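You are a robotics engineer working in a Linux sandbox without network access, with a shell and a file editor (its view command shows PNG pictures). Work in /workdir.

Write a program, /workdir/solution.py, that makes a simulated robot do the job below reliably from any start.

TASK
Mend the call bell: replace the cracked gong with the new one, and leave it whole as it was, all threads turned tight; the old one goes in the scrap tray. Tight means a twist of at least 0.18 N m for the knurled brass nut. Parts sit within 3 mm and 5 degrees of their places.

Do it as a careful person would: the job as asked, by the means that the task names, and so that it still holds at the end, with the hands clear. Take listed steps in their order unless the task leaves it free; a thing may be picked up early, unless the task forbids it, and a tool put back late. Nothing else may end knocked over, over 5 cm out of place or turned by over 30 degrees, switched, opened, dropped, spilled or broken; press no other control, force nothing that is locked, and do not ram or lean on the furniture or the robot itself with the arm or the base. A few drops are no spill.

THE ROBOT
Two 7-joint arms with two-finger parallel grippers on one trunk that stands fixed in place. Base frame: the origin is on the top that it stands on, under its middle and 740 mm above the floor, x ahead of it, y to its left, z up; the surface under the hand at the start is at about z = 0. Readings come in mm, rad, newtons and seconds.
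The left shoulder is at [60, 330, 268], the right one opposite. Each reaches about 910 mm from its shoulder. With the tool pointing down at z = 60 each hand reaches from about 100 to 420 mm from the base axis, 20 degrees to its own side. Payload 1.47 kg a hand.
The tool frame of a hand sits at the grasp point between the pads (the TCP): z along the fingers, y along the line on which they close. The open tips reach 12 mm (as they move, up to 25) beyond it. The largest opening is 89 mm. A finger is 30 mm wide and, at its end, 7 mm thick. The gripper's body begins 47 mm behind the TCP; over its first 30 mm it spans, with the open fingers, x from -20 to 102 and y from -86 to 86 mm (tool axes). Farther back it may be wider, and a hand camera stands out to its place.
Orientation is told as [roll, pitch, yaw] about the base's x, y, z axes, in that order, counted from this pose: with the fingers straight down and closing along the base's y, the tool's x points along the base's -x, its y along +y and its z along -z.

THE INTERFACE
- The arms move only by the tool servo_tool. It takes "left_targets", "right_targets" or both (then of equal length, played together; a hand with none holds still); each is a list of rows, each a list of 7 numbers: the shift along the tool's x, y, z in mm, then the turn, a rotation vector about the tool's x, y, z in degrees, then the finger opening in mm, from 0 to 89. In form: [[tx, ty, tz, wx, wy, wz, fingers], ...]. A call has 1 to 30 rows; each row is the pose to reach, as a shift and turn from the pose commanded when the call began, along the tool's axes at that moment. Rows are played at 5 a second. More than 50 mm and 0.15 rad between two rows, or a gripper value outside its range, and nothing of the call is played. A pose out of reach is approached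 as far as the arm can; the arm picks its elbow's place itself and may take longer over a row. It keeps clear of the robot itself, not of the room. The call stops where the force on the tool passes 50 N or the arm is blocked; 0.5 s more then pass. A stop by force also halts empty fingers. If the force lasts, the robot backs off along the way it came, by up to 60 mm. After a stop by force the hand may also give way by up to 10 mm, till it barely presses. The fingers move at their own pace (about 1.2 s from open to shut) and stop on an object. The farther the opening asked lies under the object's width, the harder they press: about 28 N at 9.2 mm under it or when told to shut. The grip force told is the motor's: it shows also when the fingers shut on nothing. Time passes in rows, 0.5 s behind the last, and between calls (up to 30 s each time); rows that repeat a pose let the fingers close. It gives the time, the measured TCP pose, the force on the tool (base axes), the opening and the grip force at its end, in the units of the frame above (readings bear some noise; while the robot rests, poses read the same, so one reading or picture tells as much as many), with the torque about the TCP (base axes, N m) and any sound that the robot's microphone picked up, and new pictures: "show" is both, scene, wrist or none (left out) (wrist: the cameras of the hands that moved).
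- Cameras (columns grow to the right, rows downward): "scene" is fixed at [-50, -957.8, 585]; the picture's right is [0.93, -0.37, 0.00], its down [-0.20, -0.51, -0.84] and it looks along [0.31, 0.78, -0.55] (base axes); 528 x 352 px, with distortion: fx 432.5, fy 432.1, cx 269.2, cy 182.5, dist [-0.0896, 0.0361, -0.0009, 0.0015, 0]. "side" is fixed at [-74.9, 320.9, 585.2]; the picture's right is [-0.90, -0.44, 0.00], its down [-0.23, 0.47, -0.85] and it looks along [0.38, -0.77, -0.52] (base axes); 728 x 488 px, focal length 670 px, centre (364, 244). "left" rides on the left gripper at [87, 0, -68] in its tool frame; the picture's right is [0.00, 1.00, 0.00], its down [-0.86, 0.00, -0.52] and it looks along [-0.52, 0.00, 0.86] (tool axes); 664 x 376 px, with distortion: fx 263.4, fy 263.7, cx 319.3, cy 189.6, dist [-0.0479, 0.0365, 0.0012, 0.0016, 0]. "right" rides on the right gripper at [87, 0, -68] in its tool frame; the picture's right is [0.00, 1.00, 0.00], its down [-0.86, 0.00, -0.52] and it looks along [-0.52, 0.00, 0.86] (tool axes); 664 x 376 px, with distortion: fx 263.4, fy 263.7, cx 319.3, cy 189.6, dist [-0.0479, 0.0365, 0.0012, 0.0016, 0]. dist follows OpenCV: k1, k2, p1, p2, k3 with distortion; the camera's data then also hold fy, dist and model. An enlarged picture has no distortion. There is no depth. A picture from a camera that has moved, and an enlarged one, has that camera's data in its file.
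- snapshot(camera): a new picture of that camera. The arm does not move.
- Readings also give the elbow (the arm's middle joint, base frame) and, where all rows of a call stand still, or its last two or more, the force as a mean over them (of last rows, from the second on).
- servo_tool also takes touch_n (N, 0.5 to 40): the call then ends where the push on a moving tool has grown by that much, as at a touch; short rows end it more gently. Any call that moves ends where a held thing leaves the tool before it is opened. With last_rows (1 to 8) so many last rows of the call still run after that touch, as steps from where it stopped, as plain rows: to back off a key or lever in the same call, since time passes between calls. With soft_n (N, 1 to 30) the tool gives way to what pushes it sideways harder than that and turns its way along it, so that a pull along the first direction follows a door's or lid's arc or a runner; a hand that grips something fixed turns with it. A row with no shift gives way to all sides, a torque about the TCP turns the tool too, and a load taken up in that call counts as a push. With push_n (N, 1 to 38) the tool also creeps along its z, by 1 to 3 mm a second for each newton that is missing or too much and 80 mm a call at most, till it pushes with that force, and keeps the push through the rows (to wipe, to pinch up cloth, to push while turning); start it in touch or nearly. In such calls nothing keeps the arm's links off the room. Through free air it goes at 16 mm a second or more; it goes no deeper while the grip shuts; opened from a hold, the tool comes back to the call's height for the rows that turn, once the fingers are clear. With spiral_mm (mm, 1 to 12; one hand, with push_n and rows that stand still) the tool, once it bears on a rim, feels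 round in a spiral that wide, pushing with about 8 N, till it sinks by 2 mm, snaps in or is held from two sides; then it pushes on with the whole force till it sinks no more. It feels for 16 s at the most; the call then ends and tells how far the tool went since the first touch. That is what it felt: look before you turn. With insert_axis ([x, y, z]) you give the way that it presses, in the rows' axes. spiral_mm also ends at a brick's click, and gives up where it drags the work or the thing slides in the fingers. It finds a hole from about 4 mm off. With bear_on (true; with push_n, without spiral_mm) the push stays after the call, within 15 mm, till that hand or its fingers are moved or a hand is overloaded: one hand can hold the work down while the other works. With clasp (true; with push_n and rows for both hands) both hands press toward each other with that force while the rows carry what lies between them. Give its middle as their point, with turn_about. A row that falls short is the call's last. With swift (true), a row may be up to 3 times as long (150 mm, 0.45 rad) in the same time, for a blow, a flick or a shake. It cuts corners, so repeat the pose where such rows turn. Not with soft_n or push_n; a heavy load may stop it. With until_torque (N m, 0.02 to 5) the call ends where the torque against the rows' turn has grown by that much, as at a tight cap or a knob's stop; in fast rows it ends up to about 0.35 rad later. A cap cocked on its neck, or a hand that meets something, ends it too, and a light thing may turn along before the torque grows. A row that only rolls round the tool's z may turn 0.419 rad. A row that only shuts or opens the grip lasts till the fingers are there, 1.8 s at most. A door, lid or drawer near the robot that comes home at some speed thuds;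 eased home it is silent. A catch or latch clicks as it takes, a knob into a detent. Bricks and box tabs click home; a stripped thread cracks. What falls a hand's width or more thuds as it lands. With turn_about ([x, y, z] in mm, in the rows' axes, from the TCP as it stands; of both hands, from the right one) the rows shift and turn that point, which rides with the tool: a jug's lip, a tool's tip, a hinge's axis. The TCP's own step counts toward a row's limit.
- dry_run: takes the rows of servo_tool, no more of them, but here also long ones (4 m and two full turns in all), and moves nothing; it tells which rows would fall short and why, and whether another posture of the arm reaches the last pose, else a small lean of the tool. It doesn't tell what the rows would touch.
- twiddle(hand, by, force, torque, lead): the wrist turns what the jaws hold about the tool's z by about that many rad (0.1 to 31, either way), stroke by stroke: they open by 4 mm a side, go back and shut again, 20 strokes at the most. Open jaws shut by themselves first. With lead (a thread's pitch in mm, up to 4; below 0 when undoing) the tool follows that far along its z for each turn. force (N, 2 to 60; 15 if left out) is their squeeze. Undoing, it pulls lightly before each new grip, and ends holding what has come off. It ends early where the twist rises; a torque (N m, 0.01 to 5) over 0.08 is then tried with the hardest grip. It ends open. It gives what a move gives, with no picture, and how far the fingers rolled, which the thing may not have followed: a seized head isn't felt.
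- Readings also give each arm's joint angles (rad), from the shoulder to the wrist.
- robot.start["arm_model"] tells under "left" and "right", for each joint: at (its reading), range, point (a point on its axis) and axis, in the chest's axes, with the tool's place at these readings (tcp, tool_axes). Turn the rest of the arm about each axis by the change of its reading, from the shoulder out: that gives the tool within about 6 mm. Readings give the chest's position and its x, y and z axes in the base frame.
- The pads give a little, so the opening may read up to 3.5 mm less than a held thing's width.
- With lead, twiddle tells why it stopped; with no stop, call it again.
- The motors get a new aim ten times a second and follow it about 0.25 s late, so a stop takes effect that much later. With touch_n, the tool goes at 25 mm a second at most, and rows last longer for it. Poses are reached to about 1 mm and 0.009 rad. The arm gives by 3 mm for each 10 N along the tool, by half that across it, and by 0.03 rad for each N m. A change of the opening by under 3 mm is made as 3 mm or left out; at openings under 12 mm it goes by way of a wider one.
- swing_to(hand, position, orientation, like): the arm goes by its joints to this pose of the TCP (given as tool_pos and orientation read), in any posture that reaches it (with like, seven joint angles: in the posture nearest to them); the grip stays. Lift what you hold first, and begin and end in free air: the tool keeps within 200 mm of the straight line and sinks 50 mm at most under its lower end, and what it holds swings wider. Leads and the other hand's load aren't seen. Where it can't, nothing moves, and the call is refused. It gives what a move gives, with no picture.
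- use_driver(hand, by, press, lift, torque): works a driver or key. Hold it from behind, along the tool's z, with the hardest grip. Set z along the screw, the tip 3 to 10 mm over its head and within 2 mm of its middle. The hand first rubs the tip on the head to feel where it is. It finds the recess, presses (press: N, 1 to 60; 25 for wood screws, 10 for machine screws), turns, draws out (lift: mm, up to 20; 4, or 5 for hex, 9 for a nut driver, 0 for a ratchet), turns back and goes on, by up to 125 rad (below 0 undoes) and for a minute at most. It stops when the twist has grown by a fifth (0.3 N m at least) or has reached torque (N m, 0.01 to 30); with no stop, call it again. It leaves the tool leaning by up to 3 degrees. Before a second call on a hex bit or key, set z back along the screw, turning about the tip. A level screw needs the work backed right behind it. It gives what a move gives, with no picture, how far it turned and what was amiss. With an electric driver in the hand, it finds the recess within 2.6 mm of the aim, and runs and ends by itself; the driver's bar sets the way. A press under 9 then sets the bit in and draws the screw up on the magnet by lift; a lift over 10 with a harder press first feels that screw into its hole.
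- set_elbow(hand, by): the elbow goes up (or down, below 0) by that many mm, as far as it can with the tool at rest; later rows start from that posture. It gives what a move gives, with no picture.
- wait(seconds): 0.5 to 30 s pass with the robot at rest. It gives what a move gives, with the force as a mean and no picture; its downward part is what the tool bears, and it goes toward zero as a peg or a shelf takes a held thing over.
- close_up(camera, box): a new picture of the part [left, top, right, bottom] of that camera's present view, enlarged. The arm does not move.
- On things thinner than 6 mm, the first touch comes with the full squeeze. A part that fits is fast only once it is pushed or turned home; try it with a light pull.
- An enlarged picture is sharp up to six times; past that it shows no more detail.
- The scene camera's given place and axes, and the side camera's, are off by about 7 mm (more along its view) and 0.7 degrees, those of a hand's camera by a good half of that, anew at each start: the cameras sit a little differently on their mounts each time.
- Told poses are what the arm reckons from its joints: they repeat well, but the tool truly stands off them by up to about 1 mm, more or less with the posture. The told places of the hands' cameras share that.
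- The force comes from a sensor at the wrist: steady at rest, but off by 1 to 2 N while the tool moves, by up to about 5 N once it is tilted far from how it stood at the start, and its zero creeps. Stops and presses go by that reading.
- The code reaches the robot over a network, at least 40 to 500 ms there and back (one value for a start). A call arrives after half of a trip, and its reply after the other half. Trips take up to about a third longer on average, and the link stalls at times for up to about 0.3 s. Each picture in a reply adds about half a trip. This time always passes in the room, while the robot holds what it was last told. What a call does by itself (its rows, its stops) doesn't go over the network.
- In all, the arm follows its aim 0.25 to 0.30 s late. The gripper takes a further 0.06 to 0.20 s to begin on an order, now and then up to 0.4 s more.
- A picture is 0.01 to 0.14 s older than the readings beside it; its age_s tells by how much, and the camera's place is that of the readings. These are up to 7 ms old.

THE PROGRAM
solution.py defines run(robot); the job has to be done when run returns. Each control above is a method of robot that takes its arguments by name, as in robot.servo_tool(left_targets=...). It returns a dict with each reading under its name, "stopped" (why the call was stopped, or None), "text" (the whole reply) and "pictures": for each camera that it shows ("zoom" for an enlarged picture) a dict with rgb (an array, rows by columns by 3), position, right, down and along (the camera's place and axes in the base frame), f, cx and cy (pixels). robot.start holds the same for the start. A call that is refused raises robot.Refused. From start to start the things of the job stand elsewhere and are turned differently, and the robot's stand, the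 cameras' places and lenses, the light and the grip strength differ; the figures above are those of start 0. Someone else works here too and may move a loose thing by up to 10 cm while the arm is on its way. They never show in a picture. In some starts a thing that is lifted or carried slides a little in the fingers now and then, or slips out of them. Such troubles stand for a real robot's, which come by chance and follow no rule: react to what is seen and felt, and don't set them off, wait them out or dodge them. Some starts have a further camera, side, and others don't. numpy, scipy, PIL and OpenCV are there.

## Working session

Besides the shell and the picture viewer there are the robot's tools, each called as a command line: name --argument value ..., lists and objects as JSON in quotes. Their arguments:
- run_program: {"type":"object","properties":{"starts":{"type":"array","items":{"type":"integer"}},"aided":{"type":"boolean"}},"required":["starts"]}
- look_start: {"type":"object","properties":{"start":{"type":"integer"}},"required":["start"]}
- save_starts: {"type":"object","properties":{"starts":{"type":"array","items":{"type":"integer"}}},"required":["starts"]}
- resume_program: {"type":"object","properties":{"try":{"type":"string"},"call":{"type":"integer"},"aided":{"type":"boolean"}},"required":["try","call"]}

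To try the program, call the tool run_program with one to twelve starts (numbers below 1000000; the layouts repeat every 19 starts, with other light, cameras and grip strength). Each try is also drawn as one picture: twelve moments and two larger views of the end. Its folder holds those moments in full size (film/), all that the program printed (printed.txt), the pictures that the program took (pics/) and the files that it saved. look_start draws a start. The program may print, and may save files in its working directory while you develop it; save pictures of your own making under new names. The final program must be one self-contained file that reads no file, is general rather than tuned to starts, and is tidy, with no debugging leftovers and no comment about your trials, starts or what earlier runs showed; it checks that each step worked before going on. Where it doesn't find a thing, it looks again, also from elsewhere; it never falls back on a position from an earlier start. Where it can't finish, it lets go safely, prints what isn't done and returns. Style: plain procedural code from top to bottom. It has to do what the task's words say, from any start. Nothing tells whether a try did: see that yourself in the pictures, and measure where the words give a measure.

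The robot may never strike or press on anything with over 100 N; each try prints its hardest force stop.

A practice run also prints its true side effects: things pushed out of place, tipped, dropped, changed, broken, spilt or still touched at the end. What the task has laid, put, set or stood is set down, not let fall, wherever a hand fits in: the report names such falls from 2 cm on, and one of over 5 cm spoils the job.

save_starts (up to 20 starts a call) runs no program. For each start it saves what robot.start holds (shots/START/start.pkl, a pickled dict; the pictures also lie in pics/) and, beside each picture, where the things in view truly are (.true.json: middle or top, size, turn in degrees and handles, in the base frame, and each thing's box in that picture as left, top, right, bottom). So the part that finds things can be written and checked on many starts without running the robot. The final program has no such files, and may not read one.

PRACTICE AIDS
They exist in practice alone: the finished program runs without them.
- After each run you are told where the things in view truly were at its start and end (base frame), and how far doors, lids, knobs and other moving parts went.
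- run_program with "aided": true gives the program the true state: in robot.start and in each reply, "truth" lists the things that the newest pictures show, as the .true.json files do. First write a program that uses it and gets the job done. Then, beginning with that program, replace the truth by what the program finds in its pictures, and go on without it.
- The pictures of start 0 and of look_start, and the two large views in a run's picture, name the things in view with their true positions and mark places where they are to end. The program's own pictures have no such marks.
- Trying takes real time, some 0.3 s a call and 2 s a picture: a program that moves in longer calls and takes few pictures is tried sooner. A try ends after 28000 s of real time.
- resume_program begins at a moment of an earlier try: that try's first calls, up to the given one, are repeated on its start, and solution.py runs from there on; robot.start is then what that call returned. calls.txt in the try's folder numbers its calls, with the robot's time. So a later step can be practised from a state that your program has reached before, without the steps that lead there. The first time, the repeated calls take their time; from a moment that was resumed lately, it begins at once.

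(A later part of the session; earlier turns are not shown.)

```bash
cd /workdir && ls && ls dev runs && cat build.sh && wc -l dev/m_*.py && tail -70 runs/024_start3/log.txt | cut -c1-400
```

```text
__pycache__
build.sh
dev
mont.py
pics
runs
shots
solution.py
start0
tr.py
dev:
base.py
e1.py
e10.py
e11.py
e12.py
e13.py
e14.py
e15.py
e16.py
e17.py
e18.py
e2.py
e3.py
e4.py
e5.py
e6.py
e7.py
e8.py
e9.py
log.py
m_job.py
m_motion.py
m_vision.py
pio.py
s1.py
s2.py
t1.py
t2.py
t3.py
t4.py
t5.py
t6.py
v.py

runs:
002_start0
003_start2
004_start2
005_start1
006_start1
007_start1
008_start1
009_start1
010_start1
011_start1
012_start1
013_start1
014_start1
015_start1
016_start1
017_start1
018_start1
019_start1
020_start1
021_start10
021_start18
021_start8
021_start9
022_start1
022_start10
022_start11
022_start18
022_start8
022_start9
023_start14
023_start16
023_start20
023_start29
024_start3
#!/bin/bash
# build.sh [run step]  -> dev solution ; build.sh final -> clean one
cd /workdir
SRC="dev/m_motion.py dev/m_vision.py dev/m_job.py"; [ -f dev/sol.py ] && SRC=dev/sol.py
if [ "$1" = final ]; then cat $SRC | grep -v '# DEV' > solution.py; else
cat $SRC dev/log.py > solution.py
if [ -n "$1" ]; then echo "RESUME = ('$1', $2)" >> solution.py; else echo "RESUME = None" >> solution.py; fi; fi
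python3 -m py_compile solution.py
  659 dev/m_job.py
  136 dev/m_motion.py
  170 dev/m_vision.py
  965 total
   #38 se l t86 329.9 -361.4 35.9 -115.0 67.8 F -0.3 3.0 11.0 Tz -0.14 w 66.7 g 2 | 
   #39 se l t87 330.2 -361.6 35.7 -115.1 68.1 F -0.6 4.6 15.8 Tz -0.19 w 67.1 g 4 | 
   #40 se l t89 330.1 -361.5 35.7 -115.1 68.2 F -0.2 3.0 16.5 Tz -0.15 w 67.1 g 3 | 
   #41 se l t90 330.0 -361.5 35.6 -115.0 68.3 F -0.2 3.3 17.5 Tz -0.15 w 67.1 g 4 | 
   #42 se l t92 329.9 -361.4 35.7 -115.0 68.4 F -0.5 1.9 17.0 Tz -0.1 w 66.7 g 3 | 
   #43 se r t95 319.0 -380.8 129.8 -114.9 -0.2 F -0.3 0.0 0.3 Tz 0.0 w 35.5 g 0 | 
   #44 close_up {'camera': 'right', 'box': [220, 72, 410, 263]}
BELL [ 319.64 -380.96    0.  ] 0.72 -0.14
   #45 se r t98 320.1 -381.0 98.6 -114.9 0.3 F 0.0 0.0 0.2 Tz 0.01 w 35.5 g 0 | 
   #46 close_up {'camera': 'right', 'box': [205, 79, 427, 302]}
BELL [ 319.68 -380.47    0.  ] 0.69 -0.14
   #47 se r t100 320.1 -381.1 98.8 -114.9 -0.2 F -0.1 -0.1 0.1 Tz 0.01 w 35.5 g 0 | 
   #48 se r t101 319.3 -380.5 97.7 -114.9 -0.2 F -0.1 -0.1 0.2 Tz 0.0 w 35.5 g 0 | 
   #49 se r t103 319.4 -381.8 98.8 -114.9 0.4 F -0.1 0.2 0.0 Tz 0.01 w 35.5 g 0 | 
   #50 se r t104 319.9 -381.0 99.1 -114.9 -0.1 F -0.3 0.1 0.0 Tz 0.0 w 35.5 g 0 | 
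   #51 se r t105 319.2 -380.6 98.2 -114.9 -0.1 F -0.1 0.0 0.1 Tz 0.0 w 35.5 g 0 | 
   #52 se r t107 319.3 -380.7 98.3 -114.9 -0.1 F 0.6 -0.1 0.2 Tz -0.01 w 17.6 g 27 | 
HELD [ 0.15 -0.37 27.7 ]
   #53 se r t109 319.3 -380.7 98.4 -114.9 -0.1 F 3.1 -0.7 -5.5 Tz -0.02 w 17.6 g 28 | 
   #54 se r t111 319.1 -380.7 98.4 -114.9 -0.1 F 4.1 -0.8 -7.8 Tz -0.02 w 17.6 g 27 | 
      TRUE red collar [320, -380, 52] y-90 t0
   #55 se r t112 318.7 -380.5 98.8 -114.9 -0.2 F 4.5 0.0 -11.5 Tz -0.02 w 17.6 g 28 | 
      TRUE red collar [319, -380, 52] y-90 t0; nut [319, -380, 61] y-90 t0; cap [319, -380, 78] y-89 t0; cracked gong [320, -381, 34] y-90 t0
   #56 se r t114 319.5 -380.5 105.6 -114.9 0.0 F -1.7 -1.7 -0.4 Tz -0.01 w 17.6 g 28 | heard: pop
      TRUE red collar [320, -381, 51] y-90 t0; nut [320, -381, 61] y-90 t0; cap [320, -380, 84] y-88 t1; base [320, -381, 40] y-90 t0
   #57 se r t116 319.8 -380.5 108.3 -114.9 -0.1 F -0.2 0.2 -0.1 Tz -0.01 w 17.6 g 28 | 
      TRUE cap [320, -380, 87] y-88 t1
   #58 dry_run  every row is in reach
   #59 dry_run  every row is in reach
   #60 dry_run  every row is in reach
   #61 dry_run  every row is in reach
   #62 dry_run  every row is in reach
   #63 dry_run  every row is in reach
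   #64 dry_run  every row is in reach
   #65 dry_run  every row is in reach
   #66 dry_run  every row is in reach
   #67 dry_run  every row is in reach
   #68 dry_run  every row is in reach
   #69 dry_run  every row is in reach
   #70 dry_run  every row is in reach
   #71 dry_run  every row is in reach
   #72 dry_run  every row is in reach
   #73 dry_run  every row is in reach
   #74 dry_run  every row is in reach
   #75 dry_run  every row is in reach
   #76 dry_run  every row is in reach
   #77 dry_run  every row is in reach
   #78 dry_run  every row is in reach
   #79 dry_run  every row is in reach
   #80 dry_run  every row is in reach
   #81 dry_run  every row is in reach
   #82 dry_run  every row is in reach
   #83 dry_run  every row is in reach
   #84 dry_run  every row is in reach
   #85 dry_run  every row is in reach
   #86 dry_run  every row is in reach
   #87 dry_run  every row is in reach
   #88 dry_run  every row is in reach
   #89 dry_run  every row is in reach
   #90 dry_run  every row is in reach
   #91 dry_run  every row is in reach
   #92 dry_run  every row is in reach
   #93 dry_run  every row is in reach
   #94 dry_run  every row is in reach
   #95 dry_run  every row is in reach
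   #96 dry_run  every row is in reach
   #97 dry_run  every row is in reach
TROUBLE the place is out of reach
   #98 snapshot {'camera': 'scene'}
   #99 snapshot {'camera': 'right'}
```

```bash
cd /workdir && cat dev/m_motion.py dev/log.py
```

```text
import cv2
import numpy as np
from scipy import ndimage
from scipy.optimize import least_squares
from scipy.spatial import cKDTree
from scipy.spatial.transform import Rotation

UP = np.array([0.0, 0.0, 1.0])


def wrap(degrees):
    return (degrees + 180.0) % 360.0 - 180.0


def heading(degrees):
    return np.array([np.cos(np.radians(degrees)), np.sin(np.radians(degrees))])


def bearing(vector):
    return np.degrees(np.arctan2(vector[1], vector[0]))


def attitude(azimuth, tilt):
    out = np.append(heading(azimuth), 0.0)
    cos, sin = heading(tilt)
    x, z = out * cos + UP * sin, out * sin - UP * cos
    return np.column_stack([x, np.cross(z, x), z])


def tip_length(opening):
    return np.interp(opening, [0, 18, 24, 40, 56, 62, 75, 89],
                     [24.8, 25.7, 25.7, 24.9, 22.5, 21.0, 17.8, 12.8])


def call(job, control, **arguments):
    reply = getattr(job["robot"], control)(**arguments)
    job["now"].update(reply)
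    return reply


def reading(job, hand, name):
    return np.array(job["now"][f"{hand}_{name}"], float)


def tool_axes(job, hand):
    turn = Rotation.from_euler("xyz", reading(job, hand, "orientation"))
    return turn.as_matrix() @ np.diag([-1.0, 1.0, -1.0])


def pose_of(job, hand):
    axes = tool_axes(job, hand)
    return np.array([*reading(job, hand, "tool_pos"), bearing([-axes[1, 1], axes[0, 1]]),
                     bearing([-axes[2, 2], axes[2, 0]])])


def shoulder(job, hand):
    return np.array(job["arms"][hand]["point"][0][:2], float)


def route(job, hand, poses, step=40.0, turn=7.0):
    centre = shoulder(job, hand)
    knots = []
    for x, y, z, azimuth, tilt in [pose_of(job, hand), *poses]:
        spoke = np.array([x, y]) - centre
        knots.append(np.array([np.linalg.norm(spoke), bearing(spoke), z,
                               wrap(azimuth - bearing(spoke)), tilt]))
    joints = np.degrees(reading(job, hand, "joint angles"))
    wound = (joints[4] + joints[6]) * (1 if hand == "left" else -1)
    knots[0][3] = wound + wrap(knots[0][3] - wound)
    way = []
    for a, b in zip(knots, knots[1:]):
        d = b - a
        length = np.linalg.norm([d[0], np.radians(d[1]) * max(a[0], b[0]), d[2]])
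        count = int(max(length / step, np.hypot(d[1] + d[3], d[4]) / turn)) + 1
        for radius, angle, z, roll, tilt in np.linspace(a, b, count + 1)[1:]:
            way.append([*(centre + radius * heading(angle)), z, angle + roll, tilt])
    return way


def rows_for(job, hand, way, opening):
    place, axes = reading(job, hand, "tool_pos"), tool_axes(job, hand)
    rows, turn = [], np.zeros(3)
    for pose in way:
        short = Rotation.from_matrix(axes.T @ attitude(*pose[3:])).as_rotvec(degrees=True)
        past_half = np.linalg.norm(short - turn) > 180
        turn = short * (1 - 360 / np.linalg.norm(short)) if past_half else short
        rows.append([float(v) for v in (*(axes.T @ (pose[:3] - place)), *turn, opening)])
    return {hand + "_targets": rows}


def in_reach(job, hand, poses, opening):
    way = route(job, hand, poses, step=120.0, turn=30.0)
    return bool(job["robot"].dry_run(**rows_for(job, hand, way, opening)).get("every row is in reach"))


def move(job, hand, poses, opening=None, step=40.0, pause=0, **options):
    if opening is not None:
        job["opening"][hand] = opening
    way = route(job, hand, poses, step)
    way += way[-1:] * pause
    for first in range(0, len(way), 30):
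        rows = rows_for(job, hand, way[first:first + 30], job["opening"][hand])
        reply = call(job, "servo_tool", **rows, **options)
        if reply["stopped"]:
            break
    return reply


def tool_at(job, hand, joints):
    model = job["arms"][hand]
    turn, shift = np.eye(3), np.array(job["now"]["chest position"], float)
    for at, point, axis, angle in zip(model["at"], model["point"], model["axis"], joints):
        link = Rotation.from_rotvec(np.multiply(axis, angle - at)).as_matrix()
        shift = shift + turn @ (point - link @ point)
        turn = turn @ link
    return shift + turn @ model["tcp"], turn @ np.transpose(model["tool_axes"])


def posture_for(job, hand, pose, like):
    axes = attitude(*pose[3:])

    def misfit(joints):
        place, found = tool_at(job, hand, joints)
        twist = Rotation.from_matrix(axes.T @ found).as_rotvec()
        return np.concatenate([place - pose[:3], 300 * twist,
                               (joints - like) * [0.3, 0.3, 3, 0.3, 1, 0.3, 1]])

    low, high = np.transpose(job["arms"][hand]["range"])
    return least_squares(misfit, like, bounds=(low + 0.05, high - 0.05)).x


def swing(job, hand, joints):
    place, axes = tool_at(job, hand, joints)
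    angles = Rotation.from_matrix(axes @ np.diag([-1.0, 1.0, -1.0])).as_euler("xyz")
    return call(job, "swing_to", hand=hand, position=place.tolist(), orientation=angles.tolist(),
                like=[float(angle) for angle in joints])


import builtins, pickle, os
_LOG = open('log.txt', 'w')
def print(*a, **k):
    builtins.print(*a, **k, file=_LOG, flush=True)
    if a and str(a[0]).startswith(('TROUBLE', 'DONE', 'Not', 'The bell', 'Trying')): builtins.print(*[str(x)[:150] for x in a])

class Logged:
    def __init__(self, robot):
        self.r = robot; self.start = robot.start; self.Refused = robot.Refused; self.n = 0; self.truth = {}
        self.note(robot.start)
    def note(self, r):
        T = r.get('truth')
        if T:
            T = T['things'] if isinstance(T, dict) else T
            new = {t['name']: (t['centre'], t['yaw'], t['tilt']) for t in T if t['name'] in ('gong','cracked gong','red collar','knurled brass nut','cream plunger cap','black bell base','scrap tray')}
            ch = {k: v for k, v in new.items() if self.truth.get(k) != v}
            if ch: print('      TRUE', '; '.join(f"{k.replace('knurled brass ','').replace('cream plunger ','').replace('black bell ','')} {[int(x) for x in v[0]]} y{v[1]:.0f} t{v[2]}" for k, v in ch.items()))
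            self.truth.update(new)
    def __getattr__(self, name):
        def f(**kw):
            self.n += 1
            r = getattr(self.r, name)(**kw)
            if name in ('snapshot', 'close_up'):
                print(f'   #{self.n} {name} {kw}')
                self.note(r)
                return r
            if name == 'dry_run':
                print(f'   #{self.n} dry_run', r.get('every row is in reach'), '' if r.get('every row is in reach') else r['text'][:160].replace('\n', ' / '))
                return r
            ex = ' / '.join(l for l in r['text'].split('\n') if not l.startswith(('left_', 'right_', 'chest', 'clock', 'truth', 'right joints', 'left joints')))
            ex = ex.replace("the force on the tool changed by as much as was asked; the commanded pose now lies on the row's line, as far along as the tool got", 'touch')
            hs = [kw['hand']] if 'hand' in kw else [h for h in ('left', 'right') if h + '_targets' in kw] or ['left', 'right']
            for h in hs:
                p = ' '.join('%.1f' % x for x in pose_of({'now': r}, h))
                print(f'   #{self.n} {name[:2]} {h[0]} t{r["clock"]:.0f}', p, 'F', *r[h + '_force'], 'Tz', r[h + '_ft_torque'][2], 'w', r[h + '_gripper_width'], 'g', round(r[h + '_grip_force']), '|', ex[:330])
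            self.note(r)
            return r
        return f

def dev_step(job, index, step, arguments):
    if RESUME and index < RESUME[1]: return True
    if RESUME and index == RESUME[1]:
        d = pickle.load(open(f'/workdir/{RESUME[0]}/job{index}.pkl', 'rb'))
        job['robot'].n = d.pop('n'); job['robot'].start = pickle.load(open(f'/workdir/{RESUME[0]}/start.pkl', 'rb'))
        job.update(d)
        call(job, 'wait', seconds=0.5)
    if not os.path.exists('start.pkl'): pickle.dump(job['robot'].start, open('start.pkl', 'wb'))
    pickle.dump({**{k: (v.astype(np.float32) if k == 'clutter' else v) for k, v in job.items() if k not in ('robot', 'now')}, 'n': job['robot'].n}, open(f'job{index}.pkl', 'wb'))
    print('STEP', index, step.__name__, *arguments, 'after call', job['robot'].n)
    return False

def dev_trouble(job):
    for c in ('scene', job.get('worker', 'right')): job['robot'].snapshot(camera=c)

_run = run
def run(robot):
    _run(Logged(robot))
```

```bash
cd /workdir && cat dev/m_vision.py
```

```text
SHAPES = {
    "base": [(47.8, 6.0), (47.8, 9.0)],
    "gong": [(29.0, 0.0), (29.0, 3.0), (27.5, 9.0), (24.0, 16.0), (18.0, 22.0), (10.0, 25.5)],
    "collar": [(10.7, 0.0), (10.7, 9.0)],
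    "nut": [(12.7, 0.0), (12.7, 10.0)],
    "cap": [(9.15, 0.0), (9.15, 10.3), (7.6, 12.5)],
}
NORMALS = heading(np.arange(0, 360, 5.0)).T


def view_of(picture, mount):
    image = picture["rgb"]
    focal, middle = picture["f"], np.array([picture["cx"], picture["cy"]])
    if picture.get("dist") is not None:
        lens = np.array([[focal, 0, middle[0]], [0, picture["fy"], middle[1]], [0, 0, 1]])
        plain = lens.copy()
        plain[1, 1] = focal
        maps = cv2.initUndistortRectifyMap(lens, np.array(picture["dist"], float), None, plain,
                                           image.shape[1::-1], cv2.CV_32FC1)
        image = cv2.remap(image, *maps, cv2.INTER_LINEAR, borderMode=cv2.BORDER_REPLICATE)
    axes = np.column_stack([picture["right"], picture["down"], picture["along"]])
    view = {"tone": np.log(cv2.GaussianBlur(image.astype(np.float32), (0, 0), 1.0) + 12),
            "focal": focal, "middle": middle, "place": np.array(picture["position"]), "axes": axes}
    return remounted(view, mount)


def remounted(view, mount):
    return {**view, "place": view["place"] + view["axes"] @ mount[:3],
            "axes": view["axes"] @ Rotation.from_rotvec(mount[3:], degrees=True).as_matrix()}


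def project(view, points):
    local = (points - view["place"]) @ view["axes"]
    return view["middle"] + view["focal"] * local[..., :2] / np.maximum(local[..., 2:], 1.0)


def scale_at(view, point):
    return view["focal"] / max((point - view["place"]) @ view["axes"][:, 2], 1.0)


def on_plane(view, pixels, point, normal=UP):
    flat = (np.asarray(pixels, float) - view["middle"]) / view["focal"]
    rays = flat @ view["axes"][:, :2].T + view["axes"][:, 2]
    return view["place"] + rays * ((point - view["place"]) @ normal / (rays @ normal))[..., None]


def sample(image, pixels, outside=0.0):
    return cv2.remap(image, pixels.astype(np.float32), None, cv2.INTER_LINEAR,
                     borderValue=(outside,) * 3)


def outline(view, shape, foot, axes=np.eye(3)):
    ring = heading(np.arange(0, 360, 2.0)).T
    points = np.vstack([np.column_stack([radius * ring, np.full(len(ring), height)])
                        for radius, height in SHAPES[shape]]) @ axes.T
    return points[np.argmax(project(view, foot + points) @ NORMALS.T, axis=0)]


def contrast(view, pixels):
    half = 0.75 * NORMALS[:, None]
    change = sample(view["tone"], pixels + half, np.nan) - sample(view["tone"], pixels - half, np.nan)
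    return np.nan_to_num(np.linalg.norm(change, axis=2))


def trace(view, shape, foot, reach, normal=UP, axes=np.eye(3), slack=0.03):
    foot = np.array(foot, float)
    scale = scale_at(view, foot)
    steps = np.linspace(-1, 1, min(2 * int(reach * scale / 1.5) + 3, 101)) * reach * scale
    shifts = np.stack(np.meshgrid(steps, steps), axis=2).reshape(-1, 2)
    pixels = project(view, foot + outline(view, shape, foot, axes))
    votes = np.sqrt(np.minimum(contrast(view, pixels[:, None] + shifts), 0.25)).sum(axis=0)
    foot = on_plane(view, project(view, foot) + shifts[np.argmax(votes)], foot, normal)
    radius, swell = SHAPES[shape][0][0], 0.0
    terms = np.column_stack([NORMALS, np.ones(len(NORMALS))])
    for window in (0.8 + slack * radius, 0.8, 0.6):
        offsets = swell + np.linspace(-1, 1, 41) * max(window * scale, 2.5)
        points = outline(view, shape, foot, axes)
        pixels = project(view, foot + points)
        strength = contrast(view, pixels[:, None] + offsets[:, None] * NORMALS[:, None])
        peak = strength.max(axis=1)
        crest = np.maximum(strength - 0.7 * peak[:, None], 0) + 1e-9
        gaps = crest @ offsets / crest.sum(axis=1)
        seen = (peak > 0.05) & (peak > 1.2 * strength[:, [0, -1]].max(axis=1))
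        if seen.sum() < 12:
            return {"foot": foot, "share": 0.0, "swell": 0.0}
        fit = least_squares(lambda x: np.append((terms @ x - gaps)[seen], x[2]), np.zeros(3),
                            loss="soft_l1", f_scale=max(0.1 * scale, 0.3))
        foot = on_plane(view, project(view, foot) + fit.x[:2], foot, normal)
        swell = fit.x[2]
    seen &= np.abs(terms @ fit.x - gaps) < max(0.5 * scale, 1.0)
    return {"foot": foot, "share": seen.mean(), "swell": swell / scale,
            "points": points[seen], "normals": NORMALS[seen],
            "edges": (pixels + gaps[:, None] * NORMALS)[seen]}


def colours(view):
    tone = view["tone"]
    smooth = cv2.GaussianBlur(tone, (0, 0), 1.2)
    slope = np.sqrt(sum(np.sum(part ** 2, axis=2) for part in np.gradient(smooth, axis=(0, 1))))
    regions, _ = ndimage.label(ndimage.binary_erosion(slope < 0.04))
    lit = tone[..., 1] > np.percentile(tone[..., 1], 35)
    warmth = tone[..., 0] - tone[..., 2]
    tint = tone - np.median(tone[lit & (warmth <= np.percentile(warmth[lit], 70))], axis=0)
    red, green, blue = np.moveaxis(tint, 2, 0)
    table = np.zeros(red.shape, bool)
    for label in np.flatnonzero(np.bincount(regions.ravel())[1:] > 0.005 * red.size) + 1:
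        region = regions == label
        if abs(np.median((red - blue)[region])) < 0.08 and np.median(green[region]) > -0.5:
            table |= region
    table = ndimage.binary_dilation(table, iterations=3)
    around = cv2.morphologyEx(green, cv2.MORPH_CLOSE, np.ones((151, 151), np.uint8))
    crimson = (red - green > 0.35) & (red - green > 2 * (green - blue))
    brass = (green - blue > 0.35) & (red - green > 0.05) & (red - green < 0.7 * (green - blue))
    return {"table": table, "red": crimson, "brass": brass,
            "dark": (green < around - 0.3) & ~crimson & ~brass & ~table,
            "cream": (red - blue > 0.08) & (green - blue < 0.35) & (green > -0.4) & ~crimson & ~table}


def ground(centre, span, cell, height):
    steps = np.arange(-span, span + cell / 2, cell)
    x, y = np.meshgrid(centre[0] + steps, centre[1] + steps)
    return np.stack([x, y, np.full(x.shape, height)], axis=2)


def spot(view, shape, colour, centre, span, height=0.0):
    masks = colours(view)
    radius = SHAPES[shape][0][0]
    cell = radius / 8
    points = ground(centre, span, cell, height + 7.0)
    pixels = project(view, points)
    distance = np.linalg.norm(ground([0, 0], 16, 1.0, 0.0), axis=2) / 8

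    def cover(mask, inner, outer):
        kernel = ((distance >= inner) & (distance <= outer)).astype(np.float32)
        return cv2.filter2D(sample(mask.astype(np.float32), pixels), -1, kernel / kernel.sum())

    edge = 1.1 + 5 / radius
    score = ((cover(masks[colour], 0, 0.9) - cover(masks[colour], edge, edge + 0.3))
             * np.sqrt(np.maximum(cover(masks["table"], edge, edge + 0.3), 0)))
    peaks = (score == ndimage.maximum_filter(score, 17)) & (score > 0.2)
    return sorted(zip(score[peaks], points[peaks][:, :2]), key=lambda peak: -peak[0])


def spot_bell(views, centre, span):
    found = []
    for view in views:
        masks = colours(view)
        to_nut = ndimage.distance_transform_edt(~(masks["brass"] | masks["red"])).astype(np.float32)
        for score, place in spot(view, "base", "dark", centre, span)[:6]:
            nut = np.append(place, 58.0)
            gap = sample(to_nut, project(view, nut)[None, None], 1e3)[0, 0] / scale_at(view, nut)
            found.append((score * (1.0 if gap < 15 else 0.3), place, id(view)))
    votes = [sum(max([score ** 2 for score, other, source in found
                      if source == id(view) and np.linalg.norm(other - place) < 45], default=0)
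                 for view in views) + 0.01 * own for own, place, _ in found]
    return found[np.argmax(votes)][1] if max(votes, default=0) > 0.15 else None


def spot_tray(view, centre, span):
    points = ground(centre, span, 1.5, 30.0)
    red = sample(colours(view)["red"].astype(np.float32), project(view, points)) > 0.5
    blobs, count = ndimage.label(ndimage.binary_opening(red, iterations=2))
    for label in range(1, count + 1):
        box = cv2.minAreaRect(points[blobs == label][:, :2].astype(np.float32))
        filled = np.sum(blobs == label) * 1.5 ** 2 / max(box[1][0] * box[1][1], 1.0)
        if min(box[1]) > 105 and max(box[1]) < 165 and filled > 0.6:
            return cv2.boxPoints(box).astype(float)
    return None
```

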